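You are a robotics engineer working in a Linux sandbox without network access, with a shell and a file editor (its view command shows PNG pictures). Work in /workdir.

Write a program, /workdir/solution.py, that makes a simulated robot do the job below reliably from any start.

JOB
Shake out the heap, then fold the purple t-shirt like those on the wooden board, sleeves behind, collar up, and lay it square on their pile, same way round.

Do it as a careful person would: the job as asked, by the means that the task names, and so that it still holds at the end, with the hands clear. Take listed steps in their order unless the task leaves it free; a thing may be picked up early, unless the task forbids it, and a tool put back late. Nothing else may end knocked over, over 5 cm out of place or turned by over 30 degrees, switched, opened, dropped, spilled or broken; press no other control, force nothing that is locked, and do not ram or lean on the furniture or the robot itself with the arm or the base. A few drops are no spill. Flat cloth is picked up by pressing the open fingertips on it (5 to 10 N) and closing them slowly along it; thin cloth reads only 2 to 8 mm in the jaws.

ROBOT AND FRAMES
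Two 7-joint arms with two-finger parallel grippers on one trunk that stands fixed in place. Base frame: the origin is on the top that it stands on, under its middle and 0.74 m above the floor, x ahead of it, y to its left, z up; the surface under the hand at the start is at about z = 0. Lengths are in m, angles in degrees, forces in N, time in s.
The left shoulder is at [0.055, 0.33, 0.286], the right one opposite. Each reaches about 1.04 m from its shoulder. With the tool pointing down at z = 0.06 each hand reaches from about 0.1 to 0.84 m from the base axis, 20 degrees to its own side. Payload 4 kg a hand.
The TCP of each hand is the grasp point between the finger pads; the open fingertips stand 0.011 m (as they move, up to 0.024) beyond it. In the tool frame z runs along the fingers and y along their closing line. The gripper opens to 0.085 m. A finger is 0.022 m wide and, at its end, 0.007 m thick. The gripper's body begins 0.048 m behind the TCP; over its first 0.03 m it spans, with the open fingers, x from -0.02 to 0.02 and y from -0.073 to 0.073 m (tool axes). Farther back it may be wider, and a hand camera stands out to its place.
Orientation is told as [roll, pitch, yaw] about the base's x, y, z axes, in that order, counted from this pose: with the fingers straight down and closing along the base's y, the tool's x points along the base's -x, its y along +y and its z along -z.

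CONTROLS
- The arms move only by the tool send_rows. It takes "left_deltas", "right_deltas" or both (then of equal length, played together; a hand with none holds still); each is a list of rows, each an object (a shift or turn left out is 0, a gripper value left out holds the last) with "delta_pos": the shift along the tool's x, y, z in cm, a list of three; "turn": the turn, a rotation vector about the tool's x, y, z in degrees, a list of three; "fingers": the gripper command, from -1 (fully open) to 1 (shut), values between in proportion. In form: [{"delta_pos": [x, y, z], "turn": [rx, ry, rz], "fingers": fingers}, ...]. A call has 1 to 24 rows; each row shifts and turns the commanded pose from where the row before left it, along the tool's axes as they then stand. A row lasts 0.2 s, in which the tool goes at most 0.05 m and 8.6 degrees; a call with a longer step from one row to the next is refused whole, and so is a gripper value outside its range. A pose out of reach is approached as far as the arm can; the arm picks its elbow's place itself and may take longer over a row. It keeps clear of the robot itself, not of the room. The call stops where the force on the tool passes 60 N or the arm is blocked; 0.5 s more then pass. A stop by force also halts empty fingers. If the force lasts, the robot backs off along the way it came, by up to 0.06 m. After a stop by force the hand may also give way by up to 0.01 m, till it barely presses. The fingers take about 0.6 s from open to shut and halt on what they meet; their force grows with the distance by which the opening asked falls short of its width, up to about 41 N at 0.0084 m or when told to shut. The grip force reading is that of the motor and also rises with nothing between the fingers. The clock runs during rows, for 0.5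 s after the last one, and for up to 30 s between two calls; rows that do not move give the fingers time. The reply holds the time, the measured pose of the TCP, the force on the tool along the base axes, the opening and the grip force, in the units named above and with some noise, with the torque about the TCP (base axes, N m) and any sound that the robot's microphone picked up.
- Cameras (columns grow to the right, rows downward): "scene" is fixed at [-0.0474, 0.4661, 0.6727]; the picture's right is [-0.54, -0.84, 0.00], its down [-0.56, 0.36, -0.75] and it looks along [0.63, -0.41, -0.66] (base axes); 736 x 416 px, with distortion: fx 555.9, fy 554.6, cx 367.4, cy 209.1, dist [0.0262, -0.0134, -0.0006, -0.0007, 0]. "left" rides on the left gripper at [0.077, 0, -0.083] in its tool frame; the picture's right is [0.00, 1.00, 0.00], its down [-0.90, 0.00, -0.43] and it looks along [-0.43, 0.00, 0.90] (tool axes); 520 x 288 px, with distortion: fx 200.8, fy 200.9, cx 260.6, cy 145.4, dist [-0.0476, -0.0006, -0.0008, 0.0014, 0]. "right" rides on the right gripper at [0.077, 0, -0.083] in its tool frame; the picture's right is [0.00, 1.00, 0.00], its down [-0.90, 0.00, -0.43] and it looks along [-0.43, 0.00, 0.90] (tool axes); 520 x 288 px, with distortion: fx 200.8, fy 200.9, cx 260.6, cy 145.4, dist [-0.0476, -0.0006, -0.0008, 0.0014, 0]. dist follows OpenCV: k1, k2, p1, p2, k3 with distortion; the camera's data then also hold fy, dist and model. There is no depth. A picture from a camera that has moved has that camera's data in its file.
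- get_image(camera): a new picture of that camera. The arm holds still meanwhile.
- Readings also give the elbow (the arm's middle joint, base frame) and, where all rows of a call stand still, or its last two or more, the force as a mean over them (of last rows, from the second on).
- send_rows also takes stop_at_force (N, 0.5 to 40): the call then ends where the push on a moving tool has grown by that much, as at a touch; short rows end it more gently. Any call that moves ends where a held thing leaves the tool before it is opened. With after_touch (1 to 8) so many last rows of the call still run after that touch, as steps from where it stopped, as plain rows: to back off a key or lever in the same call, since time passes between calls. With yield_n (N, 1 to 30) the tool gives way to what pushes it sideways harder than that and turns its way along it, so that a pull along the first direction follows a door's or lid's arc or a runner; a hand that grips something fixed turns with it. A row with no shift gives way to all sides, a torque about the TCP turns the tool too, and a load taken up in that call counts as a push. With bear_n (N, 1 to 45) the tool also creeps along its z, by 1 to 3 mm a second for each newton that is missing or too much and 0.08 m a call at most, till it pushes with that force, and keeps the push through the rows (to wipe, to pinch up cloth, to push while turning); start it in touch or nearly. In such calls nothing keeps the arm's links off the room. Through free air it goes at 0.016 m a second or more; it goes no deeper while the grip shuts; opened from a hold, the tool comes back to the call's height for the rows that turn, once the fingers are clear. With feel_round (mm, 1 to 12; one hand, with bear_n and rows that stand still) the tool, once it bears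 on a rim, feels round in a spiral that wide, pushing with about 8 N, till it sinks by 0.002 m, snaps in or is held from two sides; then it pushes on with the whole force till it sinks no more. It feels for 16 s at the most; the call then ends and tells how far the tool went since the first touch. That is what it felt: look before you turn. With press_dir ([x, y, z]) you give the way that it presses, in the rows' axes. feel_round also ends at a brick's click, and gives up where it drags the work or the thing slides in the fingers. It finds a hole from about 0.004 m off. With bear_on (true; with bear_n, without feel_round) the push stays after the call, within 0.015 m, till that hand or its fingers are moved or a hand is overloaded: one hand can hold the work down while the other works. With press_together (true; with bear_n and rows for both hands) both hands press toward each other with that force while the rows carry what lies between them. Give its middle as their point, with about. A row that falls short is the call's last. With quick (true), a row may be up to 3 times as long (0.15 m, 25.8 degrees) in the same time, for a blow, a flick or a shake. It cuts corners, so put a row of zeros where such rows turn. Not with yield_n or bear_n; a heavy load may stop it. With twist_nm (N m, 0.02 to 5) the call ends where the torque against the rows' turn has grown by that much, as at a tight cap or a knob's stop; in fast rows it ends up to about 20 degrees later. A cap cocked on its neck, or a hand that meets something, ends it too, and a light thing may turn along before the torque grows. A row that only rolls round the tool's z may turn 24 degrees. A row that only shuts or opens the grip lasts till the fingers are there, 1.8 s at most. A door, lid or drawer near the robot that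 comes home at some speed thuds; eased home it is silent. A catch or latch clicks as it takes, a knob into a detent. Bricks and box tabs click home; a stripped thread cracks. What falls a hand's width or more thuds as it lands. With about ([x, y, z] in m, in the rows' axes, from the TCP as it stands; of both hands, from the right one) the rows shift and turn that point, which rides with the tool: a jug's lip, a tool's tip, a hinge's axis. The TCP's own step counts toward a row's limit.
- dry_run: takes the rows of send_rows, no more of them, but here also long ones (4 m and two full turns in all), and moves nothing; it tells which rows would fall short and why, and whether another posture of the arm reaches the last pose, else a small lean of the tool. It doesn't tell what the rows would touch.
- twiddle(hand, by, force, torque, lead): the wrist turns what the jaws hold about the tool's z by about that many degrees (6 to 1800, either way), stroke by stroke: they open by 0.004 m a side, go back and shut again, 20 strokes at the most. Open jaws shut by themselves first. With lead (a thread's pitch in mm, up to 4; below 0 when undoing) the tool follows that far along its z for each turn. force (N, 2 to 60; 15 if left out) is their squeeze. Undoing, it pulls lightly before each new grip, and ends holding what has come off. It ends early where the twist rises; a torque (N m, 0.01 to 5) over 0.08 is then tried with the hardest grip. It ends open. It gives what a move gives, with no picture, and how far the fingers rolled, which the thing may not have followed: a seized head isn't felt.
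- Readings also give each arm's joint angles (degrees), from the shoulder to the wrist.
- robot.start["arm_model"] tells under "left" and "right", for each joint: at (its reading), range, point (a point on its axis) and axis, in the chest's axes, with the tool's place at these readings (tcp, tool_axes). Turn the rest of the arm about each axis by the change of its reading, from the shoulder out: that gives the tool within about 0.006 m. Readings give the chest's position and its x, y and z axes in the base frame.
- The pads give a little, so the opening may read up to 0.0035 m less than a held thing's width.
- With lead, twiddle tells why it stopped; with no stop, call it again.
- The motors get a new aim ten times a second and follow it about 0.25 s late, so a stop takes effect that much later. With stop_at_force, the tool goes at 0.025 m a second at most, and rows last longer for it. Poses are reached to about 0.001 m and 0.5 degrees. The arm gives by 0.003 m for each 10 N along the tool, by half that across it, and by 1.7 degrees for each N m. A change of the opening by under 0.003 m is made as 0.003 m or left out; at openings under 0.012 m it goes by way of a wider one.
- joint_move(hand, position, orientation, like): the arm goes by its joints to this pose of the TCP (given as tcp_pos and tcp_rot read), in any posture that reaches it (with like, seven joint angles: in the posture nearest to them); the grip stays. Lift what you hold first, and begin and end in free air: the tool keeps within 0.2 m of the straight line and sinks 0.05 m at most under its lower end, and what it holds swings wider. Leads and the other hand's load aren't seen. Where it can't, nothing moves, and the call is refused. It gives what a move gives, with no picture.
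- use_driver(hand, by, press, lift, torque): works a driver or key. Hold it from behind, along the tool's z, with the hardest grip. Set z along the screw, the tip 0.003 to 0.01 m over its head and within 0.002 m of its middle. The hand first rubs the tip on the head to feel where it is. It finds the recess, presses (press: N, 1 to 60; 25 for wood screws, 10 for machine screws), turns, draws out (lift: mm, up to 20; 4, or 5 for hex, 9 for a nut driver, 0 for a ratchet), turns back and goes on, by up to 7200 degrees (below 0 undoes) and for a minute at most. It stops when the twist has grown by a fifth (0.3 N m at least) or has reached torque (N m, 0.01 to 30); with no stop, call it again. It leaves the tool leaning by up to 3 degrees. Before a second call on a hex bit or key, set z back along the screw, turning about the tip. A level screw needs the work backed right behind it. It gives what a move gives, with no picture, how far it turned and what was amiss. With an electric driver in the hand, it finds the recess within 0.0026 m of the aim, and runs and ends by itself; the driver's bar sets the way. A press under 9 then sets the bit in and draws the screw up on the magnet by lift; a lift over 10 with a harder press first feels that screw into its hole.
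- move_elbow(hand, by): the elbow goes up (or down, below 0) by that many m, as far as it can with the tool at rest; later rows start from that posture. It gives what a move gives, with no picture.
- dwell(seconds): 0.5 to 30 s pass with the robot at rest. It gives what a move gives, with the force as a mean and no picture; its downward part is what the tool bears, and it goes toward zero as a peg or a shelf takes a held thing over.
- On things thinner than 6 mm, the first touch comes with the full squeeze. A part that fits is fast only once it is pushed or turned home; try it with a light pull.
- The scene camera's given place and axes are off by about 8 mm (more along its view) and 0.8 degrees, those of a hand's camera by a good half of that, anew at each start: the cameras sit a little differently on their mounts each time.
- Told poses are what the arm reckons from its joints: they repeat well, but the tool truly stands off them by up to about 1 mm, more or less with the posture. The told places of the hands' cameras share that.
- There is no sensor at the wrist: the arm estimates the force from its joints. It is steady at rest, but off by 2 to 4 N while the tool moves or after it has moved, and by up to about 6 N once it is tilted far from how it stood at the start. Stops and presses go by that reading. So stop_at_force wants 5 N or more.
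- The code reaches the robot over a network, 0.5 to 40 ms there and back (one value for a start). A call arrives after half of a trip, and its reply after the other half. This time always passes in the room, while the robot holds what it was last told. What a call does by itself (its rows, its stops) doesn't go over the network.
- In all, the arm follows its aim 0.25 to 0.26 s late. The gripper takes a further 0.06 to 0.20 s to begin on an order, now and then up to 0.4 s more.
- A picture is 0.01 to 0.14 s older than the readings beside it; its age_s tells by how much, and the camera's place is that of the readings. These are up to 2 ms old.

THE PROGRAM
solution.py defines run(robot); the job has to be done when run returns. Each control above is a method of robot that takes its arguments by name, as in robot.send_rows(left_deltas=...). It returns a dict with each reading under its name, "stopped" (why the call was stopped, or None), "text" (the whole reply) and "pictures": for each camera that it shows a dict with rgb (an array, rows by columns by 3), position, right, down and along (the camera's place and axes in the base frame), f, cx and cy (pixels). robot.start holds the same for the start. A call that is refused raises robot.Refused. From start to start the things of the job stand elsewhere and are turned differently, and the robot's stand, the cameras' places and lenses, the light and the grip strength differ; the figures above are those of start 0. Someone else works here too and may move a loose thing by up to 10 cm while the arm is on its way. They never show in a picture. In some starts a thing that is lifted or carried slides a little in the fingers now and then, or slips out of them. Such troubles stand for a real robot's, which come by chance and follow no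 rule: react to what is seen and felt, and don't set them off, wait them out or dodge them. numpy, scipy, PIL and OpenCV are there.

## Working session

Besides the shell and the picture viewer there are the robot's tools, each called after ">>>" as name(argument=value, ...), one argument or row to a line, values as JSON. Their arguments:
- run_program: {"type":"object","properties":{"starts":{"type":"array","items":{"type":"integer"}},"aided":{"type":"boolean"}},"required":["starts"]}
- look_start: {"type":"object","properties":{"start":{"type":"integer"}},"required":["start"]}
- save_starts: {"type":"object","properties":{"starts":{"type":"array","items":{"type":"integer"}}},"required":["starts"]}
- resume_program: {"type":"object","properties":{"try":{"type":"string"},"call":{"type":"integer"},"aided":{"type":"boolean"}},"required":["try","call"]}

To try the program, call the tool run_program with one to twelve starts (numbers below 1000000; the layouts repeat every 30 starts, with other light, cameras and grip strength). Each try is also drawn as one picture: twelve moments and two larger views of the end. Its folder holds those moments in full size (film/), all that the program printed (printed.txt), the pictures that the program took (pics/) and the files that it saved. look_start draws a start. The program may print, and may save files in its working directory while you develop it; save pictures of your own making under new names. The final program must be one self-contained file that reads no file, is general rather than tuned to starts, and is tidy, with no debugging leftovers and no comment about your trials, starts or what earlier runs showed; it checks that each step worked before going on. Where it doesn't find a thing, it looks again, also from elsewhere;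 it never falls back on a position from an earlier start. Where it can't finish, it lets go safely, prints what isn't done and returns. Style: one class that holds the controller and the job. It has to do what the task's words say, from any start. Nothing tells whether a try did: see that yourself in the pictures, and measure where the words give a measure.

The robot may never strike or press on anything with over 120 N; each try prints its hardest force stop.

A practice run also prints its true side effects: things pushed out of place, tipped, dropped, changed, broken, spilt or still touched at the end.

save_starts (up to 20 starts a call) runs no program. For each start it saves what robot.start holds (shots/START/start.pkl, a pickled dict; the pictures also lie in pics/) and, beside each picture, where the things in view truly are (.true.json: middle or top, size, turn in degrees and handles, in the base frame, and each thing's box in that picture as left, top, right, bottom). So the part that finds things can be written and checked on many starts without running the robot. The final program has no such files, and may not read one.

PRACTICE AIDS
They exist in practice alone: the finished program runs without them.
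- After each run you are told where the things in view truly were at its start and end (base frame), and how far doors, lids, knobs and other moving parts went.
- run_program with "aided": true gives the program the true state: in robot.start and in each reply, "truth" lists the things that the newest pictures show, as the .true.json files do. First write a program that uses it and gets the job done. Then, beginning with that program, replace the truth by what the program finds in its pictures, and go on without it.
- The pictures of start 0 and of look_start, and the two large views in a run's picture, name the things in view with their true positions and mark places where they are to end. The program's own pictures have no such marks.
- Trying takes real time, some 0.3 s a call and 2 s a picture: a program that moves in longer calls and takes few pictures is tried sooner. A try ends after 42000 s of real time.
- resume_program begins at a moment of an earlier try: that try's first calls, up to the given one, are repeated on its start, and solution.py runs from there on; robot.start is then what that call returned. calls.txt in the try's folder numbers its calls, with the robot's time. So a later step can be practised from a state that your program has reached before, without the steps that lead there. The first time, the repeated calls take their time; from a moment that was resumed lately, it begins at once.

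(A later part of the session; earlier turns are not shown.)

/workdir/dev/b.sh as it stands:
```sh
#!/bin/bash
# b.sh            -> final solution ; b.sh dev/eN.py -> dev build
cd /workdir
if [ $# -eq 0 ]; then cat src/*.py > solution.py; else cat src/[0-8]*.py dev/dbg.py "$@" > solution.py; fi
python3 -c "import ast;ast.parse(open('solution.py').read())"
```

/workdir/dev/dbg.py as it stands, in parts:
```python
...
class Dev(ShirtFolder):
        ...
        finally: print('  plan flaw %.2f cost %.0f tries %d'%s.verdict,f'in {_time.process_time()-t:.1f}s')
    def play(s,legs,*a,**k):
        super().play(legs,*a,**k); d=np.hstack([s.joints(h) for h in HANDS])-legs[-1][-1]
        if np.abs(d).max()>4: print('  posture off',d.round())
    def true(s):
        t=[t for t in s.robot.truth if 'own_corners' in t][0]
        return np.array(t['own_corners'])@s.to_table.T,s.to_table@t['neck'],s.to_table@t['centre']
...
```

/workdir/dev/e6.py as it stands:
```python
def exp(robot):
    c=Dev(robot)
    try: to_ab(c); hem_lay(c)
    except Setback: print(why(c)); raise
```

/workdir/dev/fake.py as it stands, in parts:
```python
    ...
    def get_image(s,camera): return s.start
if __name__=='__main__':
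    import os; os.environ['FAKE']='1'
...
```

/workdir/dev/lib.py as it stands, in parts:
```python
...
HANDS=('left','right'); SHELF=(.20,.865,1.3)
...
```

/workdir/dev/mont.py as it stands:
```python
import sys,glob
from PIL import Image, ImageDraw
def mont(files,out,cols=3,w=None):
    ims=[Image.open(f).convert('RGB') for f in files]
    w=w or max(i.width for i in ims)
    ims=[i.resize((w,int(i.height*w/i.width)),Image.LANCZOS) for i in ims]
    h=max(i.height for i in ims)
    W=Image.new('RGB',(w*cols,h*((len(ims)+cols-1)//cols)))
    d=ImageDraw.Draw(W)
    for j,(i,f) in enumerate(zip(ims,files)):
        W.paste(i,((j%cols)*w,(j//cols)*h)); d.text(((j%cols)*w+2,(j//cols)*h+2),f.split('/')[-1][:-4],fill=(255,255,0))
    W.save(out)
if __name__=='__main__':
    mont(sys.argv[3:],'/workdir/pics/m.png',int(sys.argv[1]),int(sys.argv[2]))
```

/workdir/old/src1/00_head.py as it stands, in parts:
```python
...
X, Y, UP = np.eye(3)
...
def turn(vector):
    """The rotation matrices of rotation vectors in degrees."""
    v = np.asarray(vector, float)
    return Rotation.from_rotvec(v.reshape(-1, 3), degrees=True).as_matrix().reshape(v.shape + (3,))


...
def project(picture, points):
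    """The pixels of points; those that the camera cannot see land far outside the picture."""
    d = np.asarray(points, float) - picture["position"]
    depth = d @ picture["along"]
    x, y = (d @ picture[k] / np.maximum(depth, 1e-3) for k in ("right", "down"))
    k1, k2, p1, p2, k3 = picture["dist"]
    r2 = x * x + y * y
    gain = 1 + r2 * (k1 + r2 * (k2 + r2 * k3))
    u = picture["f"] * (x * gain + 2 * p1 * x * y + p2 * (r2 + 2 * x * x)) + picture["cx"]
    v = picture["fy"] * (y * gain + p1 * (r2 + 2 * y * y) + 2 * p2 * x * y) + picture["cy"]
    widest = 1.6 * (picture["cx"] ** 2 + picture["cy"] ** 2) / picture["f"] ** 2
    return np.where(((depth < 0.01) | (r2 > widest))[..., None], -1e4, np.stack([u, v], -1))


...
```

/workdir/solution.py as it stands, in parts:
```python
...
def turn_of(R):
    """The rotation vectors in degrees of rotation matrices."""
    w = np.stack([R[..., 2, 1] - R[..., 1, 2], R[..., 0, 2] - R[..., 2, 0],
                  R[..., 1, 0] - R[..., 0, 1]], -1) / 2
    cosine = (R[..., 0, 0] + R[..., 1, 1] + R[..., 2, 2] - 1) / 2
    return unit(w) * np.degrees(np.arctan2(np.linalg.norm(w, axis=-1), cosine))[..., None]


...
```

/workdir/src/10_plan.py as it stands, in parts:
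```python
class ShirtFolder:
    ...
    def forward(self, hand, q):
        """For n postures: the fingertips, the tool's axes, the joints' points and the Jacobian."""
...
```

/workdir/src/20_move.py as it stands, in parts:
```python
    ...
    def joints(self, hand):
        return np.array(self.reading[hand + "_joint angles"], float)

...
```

View /workdir/runs/010_start0/film.png

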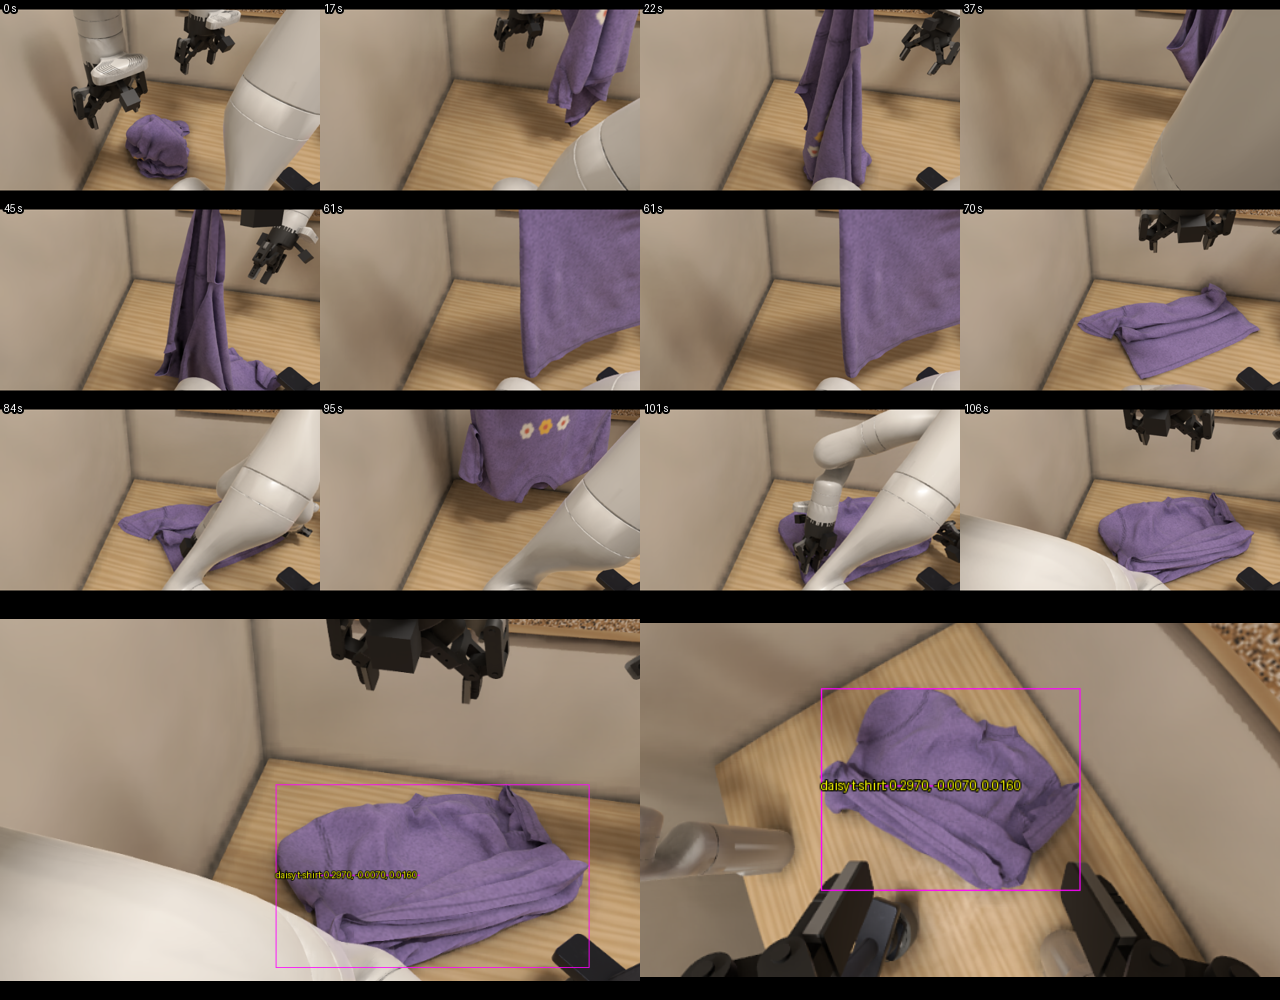

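```bash
cd /workdir && cut -c1-230 runs/010_start0/log.txt; ls runs/010_start0/pics | grep png | tr '\n' ' '; tail -12 runs/010_start7/log.txt | cut -c1-330
```

```text
walls [0.502 0.584] 43.99999999999999
  plan flaw 0.60 cost 94 tries 1 in 0.4s
#1 t3.2 rt8 send l[0.241 0.316 0.04 ] q[-108, -52, -124, 106, -51, 54, -100] Fz-0.6 w0.0604 r[0.351 0.371 0.428] q[34, 21, 2, 62, -10, 77, 140] Fz-1.2 w0.0851  
#2 t10.7 rt137 send l[0.242 0.317 0.028] q[-109, -54, -124, 106, -53, 53, -98] Fz4.2 w0.0068  
#3 t14.8 rt193 send l[0.223 0.151 0.877] q[-37, -24, -25, 70, -92, 77, -159] Fz-3.3 w0.0029 r[0.341 0.314 0.282] q[44, 26, 7, 77, -1, 73, 125] Fz1.2 w0.0851  
#4 t17.4 rt223 send l[0.223 0.152 0.877] q[-36, -24, -25, 70, -92, 77, -159] Fz-2.8 w0.0029  
#5 t20.1 rt254 send l[0.009 0.294 0.611] q[-41, -50, 12, 102, -53, 99, -155] Fz-0.1 w0.0029 r[0.223 0.33  0.281] q[52, 28, 1, 75, 0, 73, 125] Fz0.8 w0.0851  
  plan flaw 0.60 cost 15 tries 1 in 0.1s
#6 t22.2 rt274 send l[0.01  0.294 0.61 ] q[-41, -51, 12, 104, -53, 98, -150] Fz-1.9 w0.0029 r[0.3   0.076 0.271] q[26, -8, 18, 130, -33, 59, 103] Fz0.2 w0.0851  
#7 pic right own [[0.209, 0.207, 0.011], [-0.034, 0.244, 0.046], [0.029, 0.306, 0.615], [0.147, 0.294, 0.002]] neck [0.081 0.363 0.241] open 0.11
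#8 pic scene own [[0.209, 0.207, 0.011], [-0.034, 0.244, 0.046], [0.029, 0.306, 0.615], [0.147, 0.294, 0.002]] neck [0.081 0.363 0.241] open 0.11
  plan flaw 0.60 cost 118 tries 1 in 0.3s
#9 t25.0 rt299 send l[0.009 0.298 0.612] q[-34, -47, 16, 107, -56, 97, -142] Fz-2.9 w0.0029 r[0.196 0.213 0.038] q[60, 40, 1, 108, 6, 37, 40] Fz1.8 w0.0503  
#10 t32.6 rt379 send r[0.196 0.214 0.027] q[60, 41, 1, 108, 6, 35, 40] Fz5.3 w0.0047  
#11 t37.0 rt436 send l[0.18  0.216 0.799] q[-6, -13, -3, 76, -83, 91, -152] Fz-2.4 w0.0029 r[0.369 0.    0.516] q[46, -31, 15, 93, 4, 90, -104] Fz-1.4 w0.0044  
#12 pic scene own [[0.352, 0.013, 0.51], [0.219, 0.168, 0.234], [0.2, 0.209, 0.808], [0.319, 0.111, 0.125]] neck [0.186 0.258 0.435] open 0.12
#13 t41.1 rt485 send l[-0.016  0.296  0.569] q[-26, -43, 2, 92, -32, 102, -145] Fz-2.7 w0.0029 r[0.035 0.145 0.14 ] q[63, 31, -10, 101, -12, 56, -135] Fz0.5 w0.0044  
#14 t42.6 rt500 send r[0.035 0.145 0.14 ] q[63, 31, -10, 101, -12, 56, -135] Fz0.6 w0.0304  
  plan flaw 0.72 cost 26 tries 2 in 0.2s
#15 t45.2 rt525 send l[-0.016  0.296  0.568] q[-24, -45, 3, 95, -33, 99, -141] Fz-1.3 w0.0029 r[0.275 0.119 0.234] q[22, 3, 11, 130, -44, 55, -159] Fz-0.3 w0.0851  
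#16 pic right own [[0.04, 0.072, 0.031], [-0.02, 0.293, 0.002], [0.007, 0.303, 0.564], [0.154, 0.172, 0.001]] neck [-0.026  0.351  0.186] open 0.15
#17 pic scene own [[0.04, 0.072, 0.031], [-0.02, 0.293, 0.002], [0.007, 0.303, 0.564], [0.154, 0.172, 0.001]] neck [-0.026  0.351  0.186] open 0.15
  plan flaw 0.64 cost 296 tries 1 in 0.4s
#18 t50.0 rt572 send l[-0.018  0.298  0.566] q[-21, -48, 7, 99, -34, 95, -137] Fz-1.6 w0.0029 r[0.146 0.179 0.038] q[46, 38, -22, 119, -155, -25, -160] Fz2.8 w0.0503  
#19 t53.7 rt620 send r[0.146 0.179 0.027] q[47, 39, -21, 119, -154, -22, -161] Fz6.9 w0.004  
#20 t57.5 rt670 send l[-0.061  0.414  0.693] q[-21, -36, 12, 75, -25, 93, -132] Fz-2.5 w0.0029 r[ 0.272 -0.156  0.68 ] q[43, -56, -26, 83, -151, -94, -75] Fz0.2 w0.004  
#21 t60.8 rt711 send l[-0.062  0.414  0.693] q[-22, -36, 12, 75, -26, 94, -131] Fz-2.4 w0.0029 r[ 0.274 -0.156  0.68 ] q[44, -56, -26, 83, -150, -95, -75] Fz0.8 w0.004  
#22 pic scene own [[0.245, -0.094, 0.194], [-0.044, 0.254, 0.181], [-0.04, 0.424, 0.693], [0.295, -0.132, 0.68]] neck [0.142 0.137 0.543] open 0.18
#23 pic left own [[0.245, -0.098, 0.193], [-0.042, 0.253, 0.181], [-0.041, 0.424, 0.693], [0.295, -0.132, 0.68]] neck [0.137 0.135 0.541] open 0.17
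#24 pic right own [[0.246, -0.1, 0.193], [-0.042, 0.252, 0.181], [-0.041, 0.424, 0.693], [0.295, -0.132, 0.68]] neck [0.136 0.134 0.541] open 0.16
#25 t64.8 rt775 send l[0.233 0.473 0.104] q[0, 31, -11, 114, -23, 26, -142] Fz0.9 w0.0029 r[0.455 0.083 0.102] q[44, 26, 13, 128, -147, -34, -96] Fz3.8 w0.004  
#26 t66.3 rt794 send l[0.233 0.473 0.104] q[0, 31, -11, 114, -23, 27, -142] Fz0.8 w0.03 r[0.454 0.083 0.102] q[44, 26, 13, 127, -148, -34, -96] Fz3.5 w0.03  
  plan flaw 0.60 cost 48 tries 1 in 0.2s
#27 t70.4 rt809 send l[0.067 0.267 0.441] q[33, -29, -4, 108, -8, 73, 0] Fz1.1 w0.0851 r[0.299 0.05  0.415] q[66, -34, 4, 117, -161, -68, -160] Fz2.5 w0.0851  
#28 pic left own [[0.309, -0.077, 0.002], [0.039, 0.309, 0.002], [0.246, 0.549, 0.011], [0.469, 0.099, 0.022]] neck [0.346 0.248 0.01 ] open 0.41
#29 pic right own [[0.309, -0.077, 0.002], [0.039, 0.309, 0.002], [0.246, 0.549, 0.011], [0.469, 0.099, 0.022]] neck [0.346 0.248 0.01 ] open 0.41
#30 pic scene own [[0.309, -0.077, 0.002], [0.039, 0.309, 0.002], [0.246, 0.549, 0.011], [0.469, 0.099, 0.022]] neck [0.346 0.248 0.01 ] open 0.41
  plan flaw 0.82 cost 396 tries 3 in 1.8s
#31 t76.6 rt820 send l[0.059 0.299 0.038] q[84, 37, 34, 136, -6, 23, 67] Fz0.8 w0.05 r[ 0.3   -0.05   0.032] q[60, 48, -17, 133, -142, -49, -14] Fz5.0 w0.05  
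  posture off [-0. -0. -0.  0.  1.  0. -1. -6.  2. -8. -1.  6. -4. -7.]
#32 t84.3 rt922 send l[0.061 0.298 0.028] q[83, 38, 32, 137, -7, 19, 67] Fz14.0 w0.0036 r[ 0.302 -0.049  0.026] q[62, 50, -16, 133, -141, -48, -16] Fz26.0 w0.0044  
#33 t88.2 rt966 send l[0.192 0.421 0.769] q[116, 21, 107, 43, 15, 91, -10] Fz-1.5 w0.0036 r[0.395 0.058 0.76 ] q[32, -39, -10, 95, -143, -49, -51] Fz-0.7 w0.004  
  posture off [  0.  -1.  -2.  -0.   2.   0.  -1.  -9.  -1.   0.  -0. -10.   5.   8.]
#34 t94.8 rt1024 send l[0.191 0.422 0.769] q[112, 26, 119, 43, 1, 90, -4] Fz-2.5 w0.0036 r[0.395 0.059 0.76 ] q[32, -39, -9, 95, -143, -49, -52] Fz-1.5 w0.004  
#35 pic scene own [[0.401, 0.09, 0.752], [0.196, 0.436, 0.755], [0.183, 0.425, 0.24], [0.446, 0.1, 0.247]] neck [0.312 0.238 0.15 ] open 0.1
#36 pic left own [[0.401, 0.09, 0.752], [0.196, 0.436, 0.755], [0.188, 0.43, 0.238], [0.451, 0.102, 0.246]] neck [0.322 0.243 0.149] open 0.09
#37 pic right own [[0.401, 0.09, 0.752], [0.196, 0.436, 0.755], [0.19, 0.431, 0.238], [0.454, 0.102, 0.245]] neck [0.325 0.245 0.149] open 0.09
#38 t99.6 rt1066 send l[0.032 0.34  0.085] q[85, 46, 71, 129, -35, 56, 12] Fz0.3 w0.0032 r[ 0.218 -0.034  0.078] q[-31, -57, -143, 133, -167, -43, -34] Fz3.0 w0.0032  
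  posture off [ 3.  4.  6.  0. -4.  4.  6.  4. -2.  6. -0. -6.  1.  8.]
#39 t101.1 rt1078 send l[0.033 0.34  0.086] q[85, 46, 71, 129, -35, 57, 12] Fz1.2 w0.0304 r[ 0.218 -0.033  0.078] q[-31, -57, -143, 133, -167, -43, -34] Fz3.4 w0.0304  
  plan flaw 0.60 cost 80 tries 1 in 0.1s
#40 t106.0 rt1094 send l[0.073 0.287 0.441] q[82, -32, 24, 106, 9, 75, -2] Fz0.1 w0.0847 r[0.235 0.03  0.413] q[74, -30, -13, 117, -154, -75, 105] Fz1.8 w0.0851  
#41 pic left own [[0.234, -0.026, 0.063], [0.033, 0.334, 0.052], [0.191, 0.433, 0.001], [0.451, 0.071, 0.011]] neck [0.384 0.29  0.01 ] open 0.44
#42 pic right own [[0.234, -0.026, 0.063], [0.033, 0.334, 0.052], [0.191, 0.433, 0.001], [0.451, 0.071, 0.011]] neck [0.384 0.29  0.01 ] open 0.44
#43 pic scene own [[0.234, -0.026, 0.063], [0.033, 0.334, 0.052], [0.191, 0.433, 0.001], [0.451, 0.071, 0.011]] neck [0.384 0.29  0.01 ] open 0.44
000_left.png 000_right.png 000_scene.png 009_right.png 010_scene.png 015_scene.png 020_right.png 021_scene.png 028_scene.png 029_left.png 030_right.png 035_left.png 036_right.png 037_scene.png 045_scene.png 046_left.png 047_right.png 052_left.png 053_right.png 054_scene.png #25 t63.1 rt822 send l[0.214 0.478 0.159] q[-34, 39, -71, 118, -119, -39, -67] Fz0.8 w0.0032 r[0.444 0.067 0.158] q[46, 18, 5, 128, 40, 48, 82] Fz1.5 w0.0049 stopped in row 17 (left hand): the arm was blocked (upper arm on something outside); the commanded pose is now the measured one 
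knot 21/42 Lq60:2.4 Lp0:1.5 Lp2:-0.8 LR3:0.7
  File "solution.py", line 577, in play
    super().play(legs,*a,**k); d=np.hstack([s.joints(h) for h in HANDS])-legs[-1][-1]
    ~~~~~~~~~~~~^^^^^^^^^^^^^
  File "solution.py", line 482, in play
    self.move(poses, speed, spin, ease, np.abs(np.diff(dense, axis=0)).max(1) / JOINT_SPEED, openings)
    ~~~~~~~~~^^^^^^^^^^^^^^^^^^^^^^^^^^^^^^^^^^^^^^^^^^^^^^^^^^^^^^^^^^^^^^^^^^^^^^^^^^^^^^^^^^^^^^^^^
  File "solution.py", line 474, in move
    raise Setback("a move was cut short: %s" % (self.reading["stopped"] or "out of reach"))
<run_path>.Setback: a move was cut short: stopped in row 17 (left hand): the arm was blocked (upper arm on something outside); the commanded pose is now the measured one
```

```bash
cd /workdir && P=runs/010_start0/pics; python3 dev/mont.py 3 520 $P/009_right.png $P/015_scene.png $P/020_right.png $P/029_left.png $P/030_right.png $P/035_left.png $P/036_right.png $P/037_scene.png $P/045_scene.png $P/046_left.png $P/052_left.png $P/053_right.png; sed -n 1,200p runs/010_start0/calls.txt | head -14; tail -12 runs/010_start7/log.txt | head -1 >/dev/null; grep -E "^#2[0-5] t" runs/010_start7/log.txt | cut -c1-200
```

```text
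1 3.2 s send_rows
2 10.7 s send_rows
3 14.8 s send_rows
4 17.4 s send_rows
5 20.1 s send_rows
6 22.2 s send_rows
7 22.2 s get_image
8 22.2 s get_image
9 25.0 s send_rows
10 32.6 s send_rows
11 37.0 s send_rows
12 37.0 s get_image
13 41.1 s send_rows
14 42.6 s send_rows
#20 t55.9 rt700 send l[-0.061  0.424  0.691] q[-89, 52, -164, 68, -155, -99, -79] Fz2.5 w0.0032 r[ 0.257 -0.143  0.691] q[15, -52, -36, 78, 34, 101, 98] Fz3.3 w0.0052  
#21 t59.2 rt750 send l[-0.061  0.425  0.691] q[-89, 52, -164, 68, -156, -98, -78] Fz1.3 w0.0032 r[ 0.258 -0.143  0.691] q[15, -51, -36, 78, 34, 101, 97] Fz1.9 w0.0052  
#25 t63.1 rt822 send l[0.214 0.478 0.159] q[-34, 39, -71, 118, -119, -39, -67] Fz0.8 w0.0032 r[0.444 0.067 0.158] q[46, 18, 5, 128, 40, 48, 82] Fz1.5 w0.0049 stopped in row 17 (left hand): the arm was
```

View /workdir/pics/m.png

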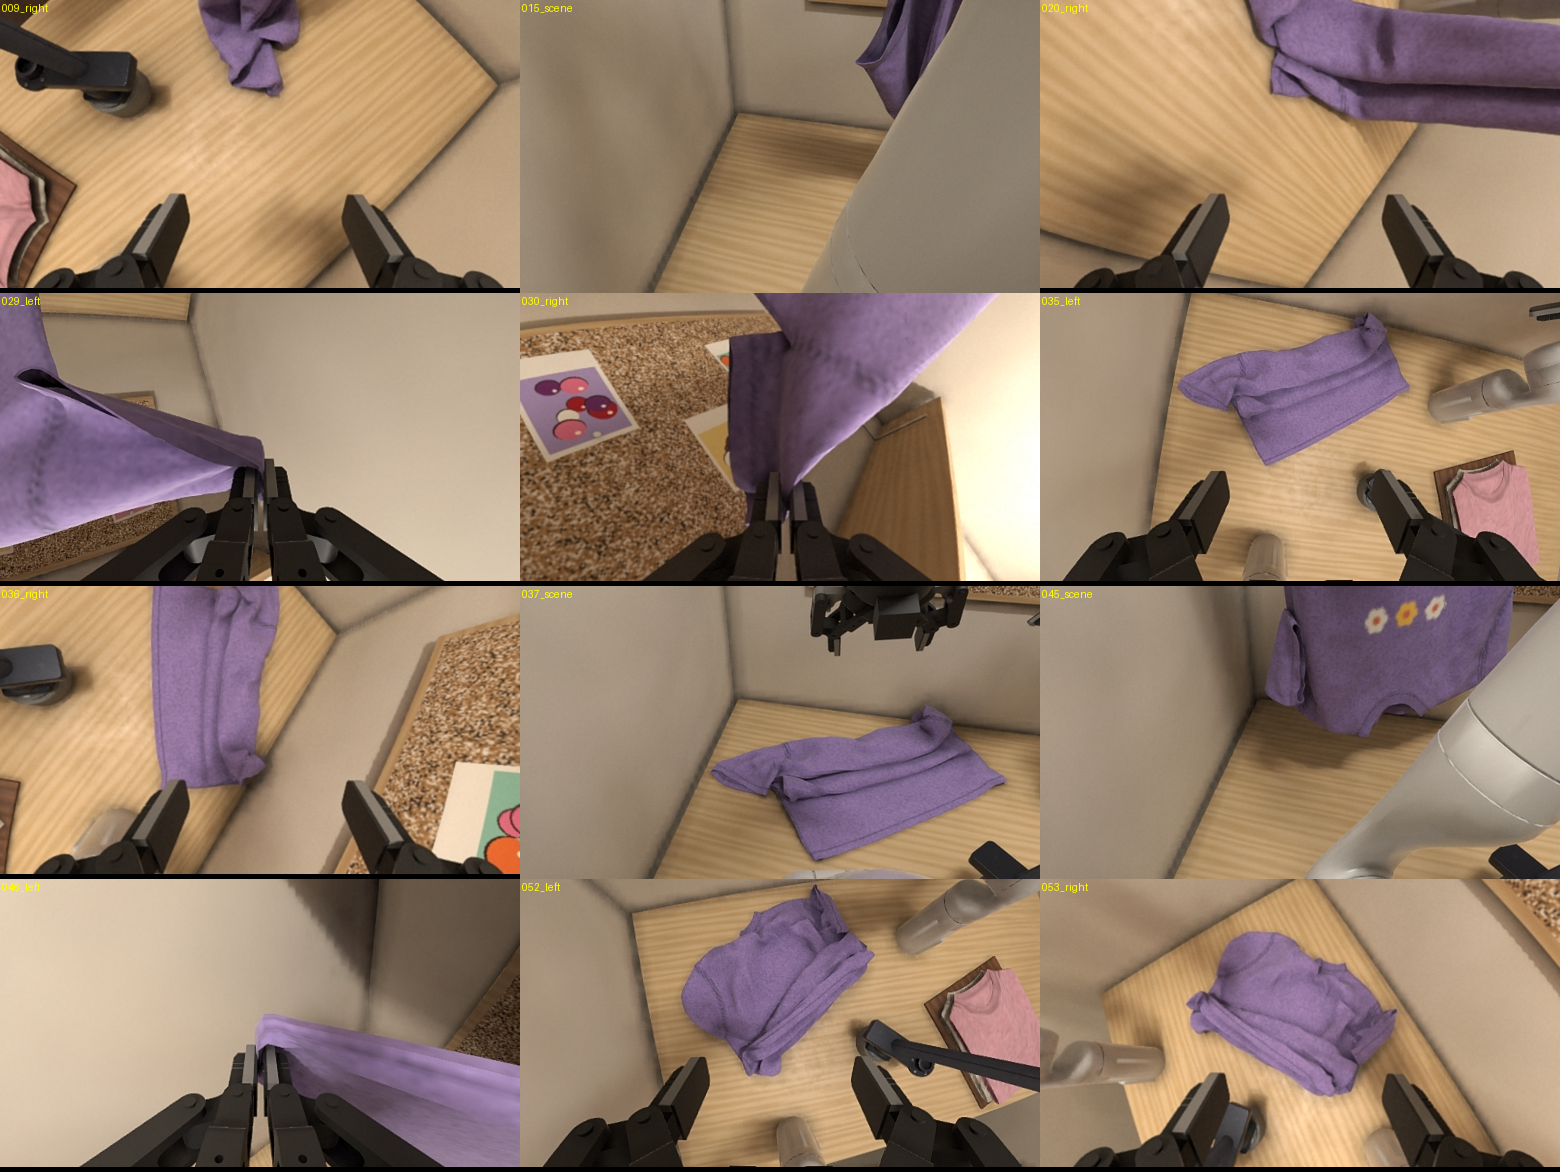

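```bash
cd /workdir
cat > dev/top.py <<'E'
import sys,json,numpy as np,cv2
from PIL import Image
g={}; exec(open('/workdir/src/00_head.py').read(),g); globals().update(g)
T=turn(45*UP)
def load(png,T=T):
    d=json.load(open(png[:-4]+'.json')); d={k:(np.array(v) if isinstance(v,list) else v) for k,v in d.items()}
    d['rgb']=np.array(Image.open(png).convert('RGB'))
    for k in ('position','right','down','along'): d[k]=T@d[k]
    return d
def top(c,z=.004,x=(-.15,.56),y=(-.2,.6),res=.0015,grid=True):
    xs=np.arange(x[0],x[1],res); ys=np.arange(y[1],y[0],-res); A,B=np.meshgrid(xs,ys)
    uv=project(c,np.stack([A,B,A*0+z],-1)).astype(np.float32)
    im=cv2.remap(c['rgb'],uv[...,0],uv[...,1],cv2.INTER_CUBIC)
    if grid:
        for a in np.arange(-1,1,.1):
            i=int(round((a-x[0])/res)); j=int(round((y[1]-a)/res))
            if 0<=i<im.shape[1]: im[::3,i]=(0,255,255); cv2.putText(im,'%.1f'%a,(i+2,12),0,.4,(255,255,0))
            if 0<=j<im.shape[0]: im[j,::3]=(0,255,255); cv2.putText(im,'%.1f'%a,(2,j-2),0,.4,(255,255,0))
    return im
if __name__=='__main__':
    import os
    kw=eval('dict(%s)'%os.environ.get('K','')); n=int(os.environ.get('C',3))
    ims=[top(load(f),**kw) for f in sys.argv[1:]]
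    for im,f in zip(ims,sys.argv[1:]): cv2.putText(im,f.split('/')[-3][4:]+' '+f.split('/')[-1][:-4],(30,im.shape[0]-6),0,.45,(255,255,255))
    ims+=[ims[0]*0]*(-len(ims)%min(n,len(ims)))
    Image.fromarray(np.vstack([np.hstack(ims[i:i+n]) for i in range(0,len(ims),n)])).save('/workdir/pics/t.png')
E
ls runs/010_start{1,5,7,10,12}/pics | grep png | tr '\n' ' '; R=runs/010_start; python3 dev/top.py ${R}0/pics/052_left.png ${R}0/pics/053_right.png ${R}5/pics/03[5-7]_left.png ${R}12/pics/03[5-7]_left.png ${R}1/pics/03[4-7]_left.png ${R}10/pics/03[4-7]_left.png; for s in 1 10; do grep pic ${R}$s/log.txt | cut -c1-200; done
```

```text
000_left.png 000_right.png 000_scene.png 010_right.png 011_scene.png 016_scene.png 021_right.png 022_scene.png 029_scene.png 030_left.png 031_right.png 036_left.png 037_right.png 038_scene.png 000_left.png 000_right.png 000_scene.png 009_right.png 010_scene.png 016_scene.png 021_right.png 022_scene.png 029_scene.png 030_left.png 031_right.png 036_left.png 037_right.png 038_scene.png 000_left.png 000_right.png 000_scene.png 009_right.png 010_scene.png 015_scene.png 020_right.png 021_scene.png 028_scene.png 029_left.png 030_right.png 035_left.png 036_right.png 037_scene.png 047_scene.png 048_left.png 049_right.png 000_left.png 000_right.png 000_scene.png 010_right.png 011_scene.png 016_scene.png 021_right.png 022_scene.png 029_scene.png 030_left.png 031_right.png 036_left.png 037_right.png 038_scene.png 047_scene.png 048_left.png 049_right.png 000_left.png 000_right.png 000_scene.png 010_right.png 011_scene.png 016_scene.png 021_right.png 022_scene.png 029_scene.png 030_left.png 031_right.png #7 pic right own [[0.228, 0.245, 0.011], [0.048, 0.223, 0.086], [0.007, 0.314, 0.598], [0.143, 0.187, 0.001]] neck [-0.004  0.344  0.245] open 0.11
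#8 pic scene own [[0.228, 0.245, 0.011], [0.048, 0.223, 0.086], [0.007, 0.314, 0.598], [0.143, 0.187, 0.001]] neck [-0.004  0.344  0.245] open 0.11
#12 pic scene own [[0.351, 0.023, 0.509], [0.211, 0.156, 0.27], [0.175, 0.208, 0.788], [0.166, 0.151, 0.123]] neck [0.247 0.255 0.447] open 0.11
#16 pic right own [[0.101, 0.037, 0.002], [-0.021, 0.306, 0.022], [-0.025, 0.307, 0.556], [0.074, 0.214, 0.001]] neck [0.059 0.354 0.197] open 0.12
#17 pic scene own [[0.101, 0.037, 0.002], [-0.021, 0.308, 0.022], [-0.025, 0.307, 0.556], [0.074, 0.214, 0.001]] neck [0.059 0.354 0.196] open 0.12
#22 pic scene own [[0.329, -0.19, 0.498], [0.26, -0.045, 0.539], [-0.045, 0.433, 0.702], [0.187, -0.057, 0.262]] neck [0.103 0.255 0.408] open 0.16
#23 pic left own [[0.302, -0.203, 0.496], [0.26, -0.045, 0.539], [-0.045, 0.433, 0.702], [0.203, -0.05, 0.264]] neck [0.114 0.261 0.41 ] open 0.16
#24 pic right own [[0.286, -0.209, 0.498], [0.262, -0.042, 0.54], [-0.045, 0.433, 0.702], [0.214, -0.045, 0.266]] neck [0.119 0.264 0.412] open 0.17
#28 pic left own [[0.474, -0.038, 0.002], [0.457, 0.082, 0.002], [0.223, 0.513, 0.011], [0.348, 0.018, 0.001]] neck [0.304 0.359 0.002] open 0.21
#29 pic right own [[0.474, -0.038, 0.002], [0.457, 0.082, 0.002], [0.223, 0.513, 0.011], [0.348, 0.018, 0.001]] neck [0.304 0.359 0.002] open 0.21
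#30 pic scene own [[0.474, -0.038, 0.002], [0.457, 0.082, 0.002], [0.223, 0.513, 0.011], [0.348, 0.018, 0.001]] neck [0.304 0.359 0.002] open 0.21
#7 pic right own [[0.165, 0.277, 0.008], [0.09, 0.291, 0.093], [0.025, 0.3, 0.588], [0.181, 0.332, 0.007]] neck [-0.001  0.251  0.265] open 0.08
#8 pic scene own [[0.165, 0.277, 0.008], [0.09, 0.291, 0.093], [0.025, 0.3, 0.588], [0.181, 0.332, 0.007]] neck [-0.     0.25   0.265] open 0.08
#12 pic scene own [[0.353, 0.011, 0.497], [0.324, 0.049, 0.372], [0.199, 0.201, 0.81], [0.423, -0.034, 0.382]] neck [0.194 0.088 0.454] open 0.13
#16 pic right own [[0.165, 0.085, 0.002], [0.009, 0.197, 0.042], [0.006, 0.303, 0.56], [0.088, 0.108, 0.007]] neck [-0.053  0.209  0.202] open 0.12
#17 pic scene own [[0.165, 0.085, 0.002], [0.009, 0.197, 0.042], [0.006, 0.303, 0.56], [0.088, 0.108, 0.007]] neck [-0.053  0.209  0.202] open 0.12
#22 pic scene own [[0.324, -0.083, 0.668], [0.304, 0.109, 0.483], [-0.044, 0.416, 0.671], [0.294, -0.124, 0.687]] neck [0.083 0.127 0.549] open 0.21
#23 pic left own [[0.322, -0.086, 0.666], [0.297, 0.105, 0.456], [-0.044, 0.416, 0.671], [0.294, -0.124, 0.687]] neck [0.078 0.124 0.549] open 0.21
#24 pic right own [[0.322, -0.086, 0.665], [0.276, 0.092, 0.433], [-0.044, 0.416, 0.671], [0.294, -0.124, 0.687]] neck [0.076 0.124 0.548] open 0.2
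#28 pic left own [[0.439, 0.142, 0.003], [0.404, 0.144, 0.002], [0.243, 0.528, 0.043], [0.472, 0.099, 0.039]] neck [0.26  0.228 0.002] open 0.21
#29 pic right own [[0.439, 0.142, 0.003], [0.404, 0.144, 0.002], [0.243, 0.528, 0.043], [0.472, 0.099, 0.039]] neck [0.26  0.228 0.002] open 0.21
#30 pic scene own [[0.439, 0.142, 0.003], [0.404, 0.144, 0.002], [0.243, 0.528, 0.043], [0.472, 0.099, 0.039]] neck [0.26  0.228 0.002] open 0.21
```

View /workdir/pics/t.png

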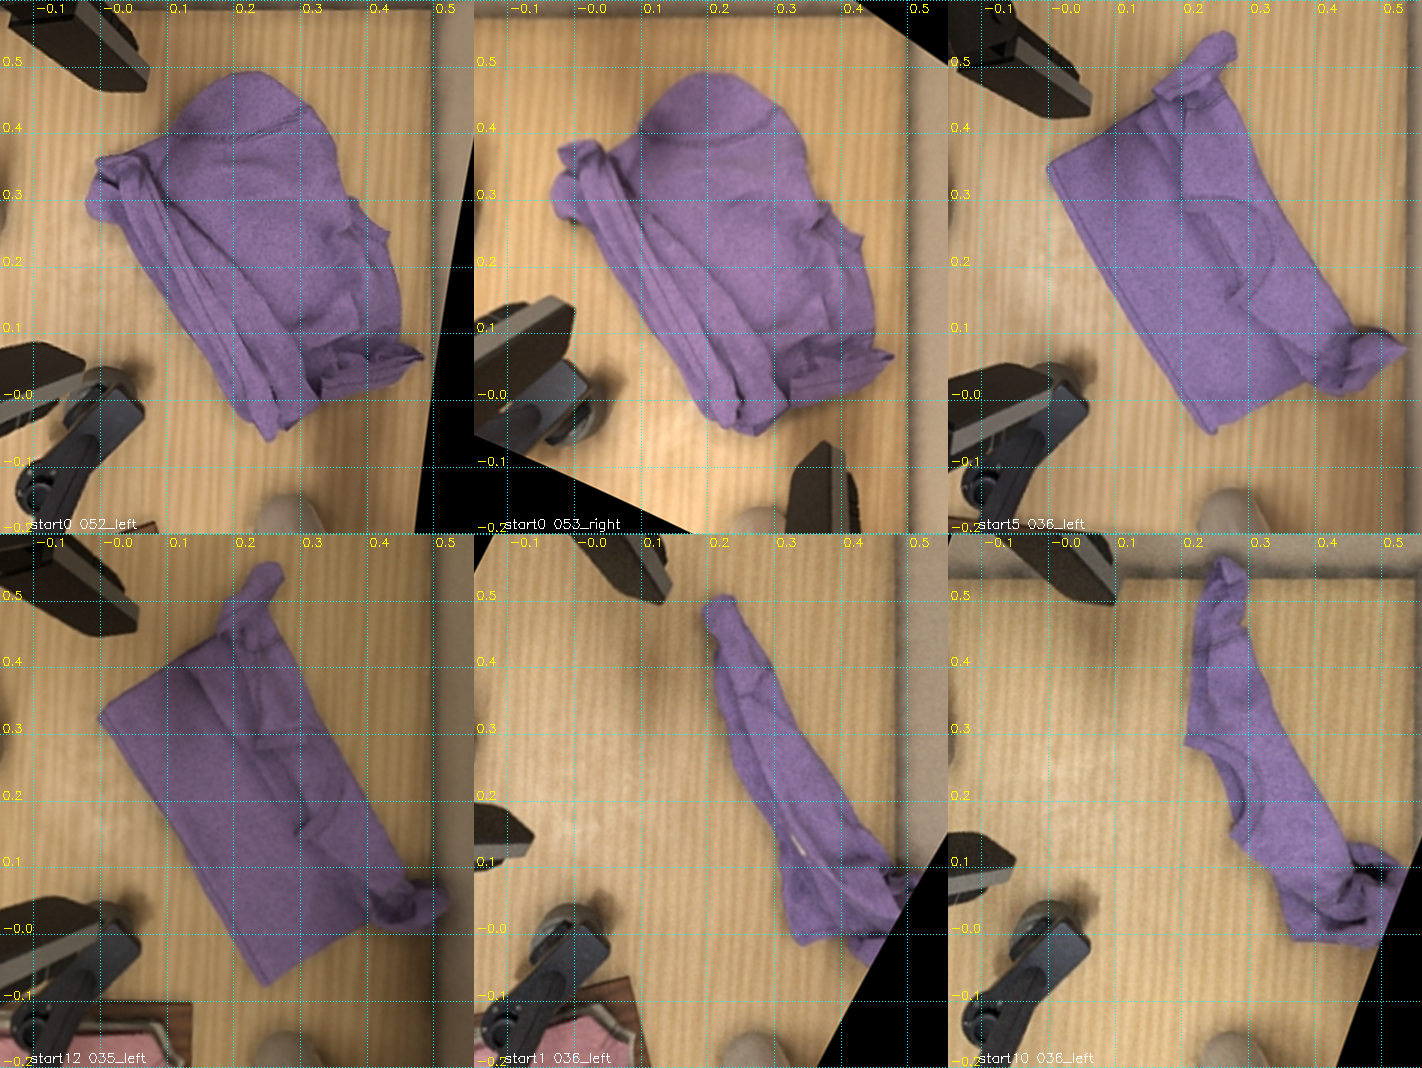

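```bash
cd /workdir && python3 - <<'E'
s=open('dev/dbg.py').read()
a=s.index('    def play(s,legs'); b=s.index('    def true(s)')
s=s[:a]+'''    def sim(s,h,q,poses):
        q=q[None]
        for p,R in poses:
            for _ in range(2):
                tip,tool,_,J=s.forward(h,q); e=np.hstack([p-tip,np.radians(turn_of(R@tool.transpose(0,2,1)))])
                q=q+np.degrees(np.linalg.pinv(J[0].T)@e[0])
        return q[0]
    def send(s,rows,*a,**k):
        pred={}
        for h,r in rows.items():
            kn=[s.aim[h]]+list(r); pred[h]=s.sim(h,s.joints(h),[(a_[0]+(b[0]-a_[0])*t,turn(turn_of(b[1]@a_[1].T)*t)@a_[1]) for a_,b in zip(kn,kn[1:]) for t in (.25,.5,.75,1)])
        ok=super().send(rows,*a,**k)
        for h in rows:
            d=s.joints(h)-pred[h]
            if np.abs(d).max()>3: print('  ctrl off',h,d.round())
        return ok
    def play(s,legs,*a,**k):
        if _os.environ.get('DRIFT'):
            Q=np.vstack([np.hstack([s.joints(h) for h in HANDS]),*legs]); D=np.vstack([np.linspace(x,y,9)[1:] for x,y in zip(Q,Q[1:])])
            print('  fine drift',[round(np.abs(s.sim(h,s.joints(h),zip(*s.forward(h,D[:,7*i:7*i+7])[:2]))-Q[-1,7*i:7*i+7]).max()) for i,h in enumerate(HANDS)],'maxstep',np.abs(np.diff(Q,axis=0)).max().round())
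        try: super().play(legs,*a,**k)
        finally:
            d=np.hstack([s.joints(h) for h in HANDS])-legs[-1][-1]
            if np.abs(d).max()>4: print('  posture off',d.round())
'''+s[b:]
open('dev/dbg.py','w').write(s)
E
dev/b.sh dev/x.py dev/e6.py; export OMP_NUM_THREADS=1 OPENBLAS_NUM_THREADS=1; for i in 10 1; do echo L$i; DRIFT=1 python3 dev/fake.py $i | grep -E "drift|knot|ERR|off" | cut -c1-100 ; done
```

```text
L10
  fine drift [0, 0] maxstep 9.0
  fine drift [7, 1] maxstep 13.0
  ctrl off left [ 5.  0.  4.  0.  2.  1. -0.]
  posture off [14.  1.  9.  0.  4.  3. -1.  0. -0.  1.  0. -0.  0.  0.]
  fine drift [11, 1] maxstep 13.0
  posture off [12.  6.  1.  0.  4. 10. -6.  0. -0.  1.  0. -0.  0.  0.]
  fine drift [0, 0] maxstep 8.0
  fine drift [0, 0] maxstep 9.0
  fine drift [0, 2] maxstep 18.0
  fine drift [0, 0] maxstep 7.0
  fine drift [0, 0] maxstep 9.0
  fine drift [1, 0] maxstep 11.0
  fine drift [1, 1] maxstep 13.0
  fine drift [4, 1] maxstep 10.0
  posture off [ 4.  1.  6.  0. -6. -0.  5.  1. -0.  1.  0. -1. -0.  1.]
  fine drift [0, 0] maxstep 12.0
  fine drift [0, 0] maxstep 15.0
  fine drift [4, 2] maxstep 24.0
  ctrl off right [ 1. -2. -4. -0.  4.  2. -2.]
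  posture off [ 6. -0.  3.  0.  3. -0. -1.  1. -3. -7.  0.  7.  3. -3.]
  ctrl off left [13. -1.  6.  0.  7.  0. -4.]
  ctrl off right [ 0. -2. -4. -0.  4.  2. -2.]
  fine drift [22, 13] maxstep 39.0
  posture off [ 17.   4.  23.   1. -11.   5.  15.  -6. -11. -16.  -0.   8.  -7. -16.]
  fine drift [0, 1] maxstep 22.0
L1
  fine drift [0, 0] maxstep 6.0
  fine drift [1, 0] maxstep 20.0
  ctrl off left [-3. -0. -2. -0. -2.  1.  1.]
  posture off [-4. -0. -2. -0. -2.  1.  1. -0. -0. -0.  0.  0. -0. -0.]
  fine drift [2, 0] maxstep 6.0
  fine drift [0, 0] maxstep 8.0
  fine drift [1, 4] maxstep 24.0
  ctrl off right [-4.  2. -6.  0.  3. -4. -3.]
  posture off [ -1.   0.   0.   0.  -0.   0.   0.  -7.   4. -11.   0.   5.  -8.  -4.]
  fine drift [1, 11] maxstep 16.0
  posture off [ -3.   0.  -2.  -0.  -1.   0.   0. -12.  -4.  -1.   0.  -6.  -1.   9.]
  fine drift [3, 12] maxstep 14.0
  posture off [ -3.   1.  -0.   0.  -2.   1.   2.  -9.   2. -12.   0.   7.  -3.  -7.]
  fine drift [0, 0] maxstep 9.0
  fine drift [0, 0] maxstep 9.0
  fine drift [0, 1] maxstep 17.0
  fine drift [1, 5] maxstep 11.0
  posture off [ 0.  1.  1.  0. -1. -1.  1.  4. -0.  5.  0. -3. -2.  3.]
  fine drift [1, 0] maxstep 13.0
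  fine drift [0, 0] maxstep 14.0
  fine drift [0, 4] maxstep 29.0
  ctrl off right [ 0. -1. -4.  0.  4.  1. -1.]
  posture off [ 1. -0.  1.  0.  0. -0. -0.  0. -3. -9.  0.  8.  3. -3.]
  ctrl off left [ 4. -0.  3.  0.  1. -0. -0.]
  fine drift [6, 13] maxstep 33.0
  posture off [  4.   0.   6.   0.  -3.   1.   3.  -5. -10. -14.  -0.   7.  -6. -14.]
  fine drift [1, 1] maxstep 27.0
```

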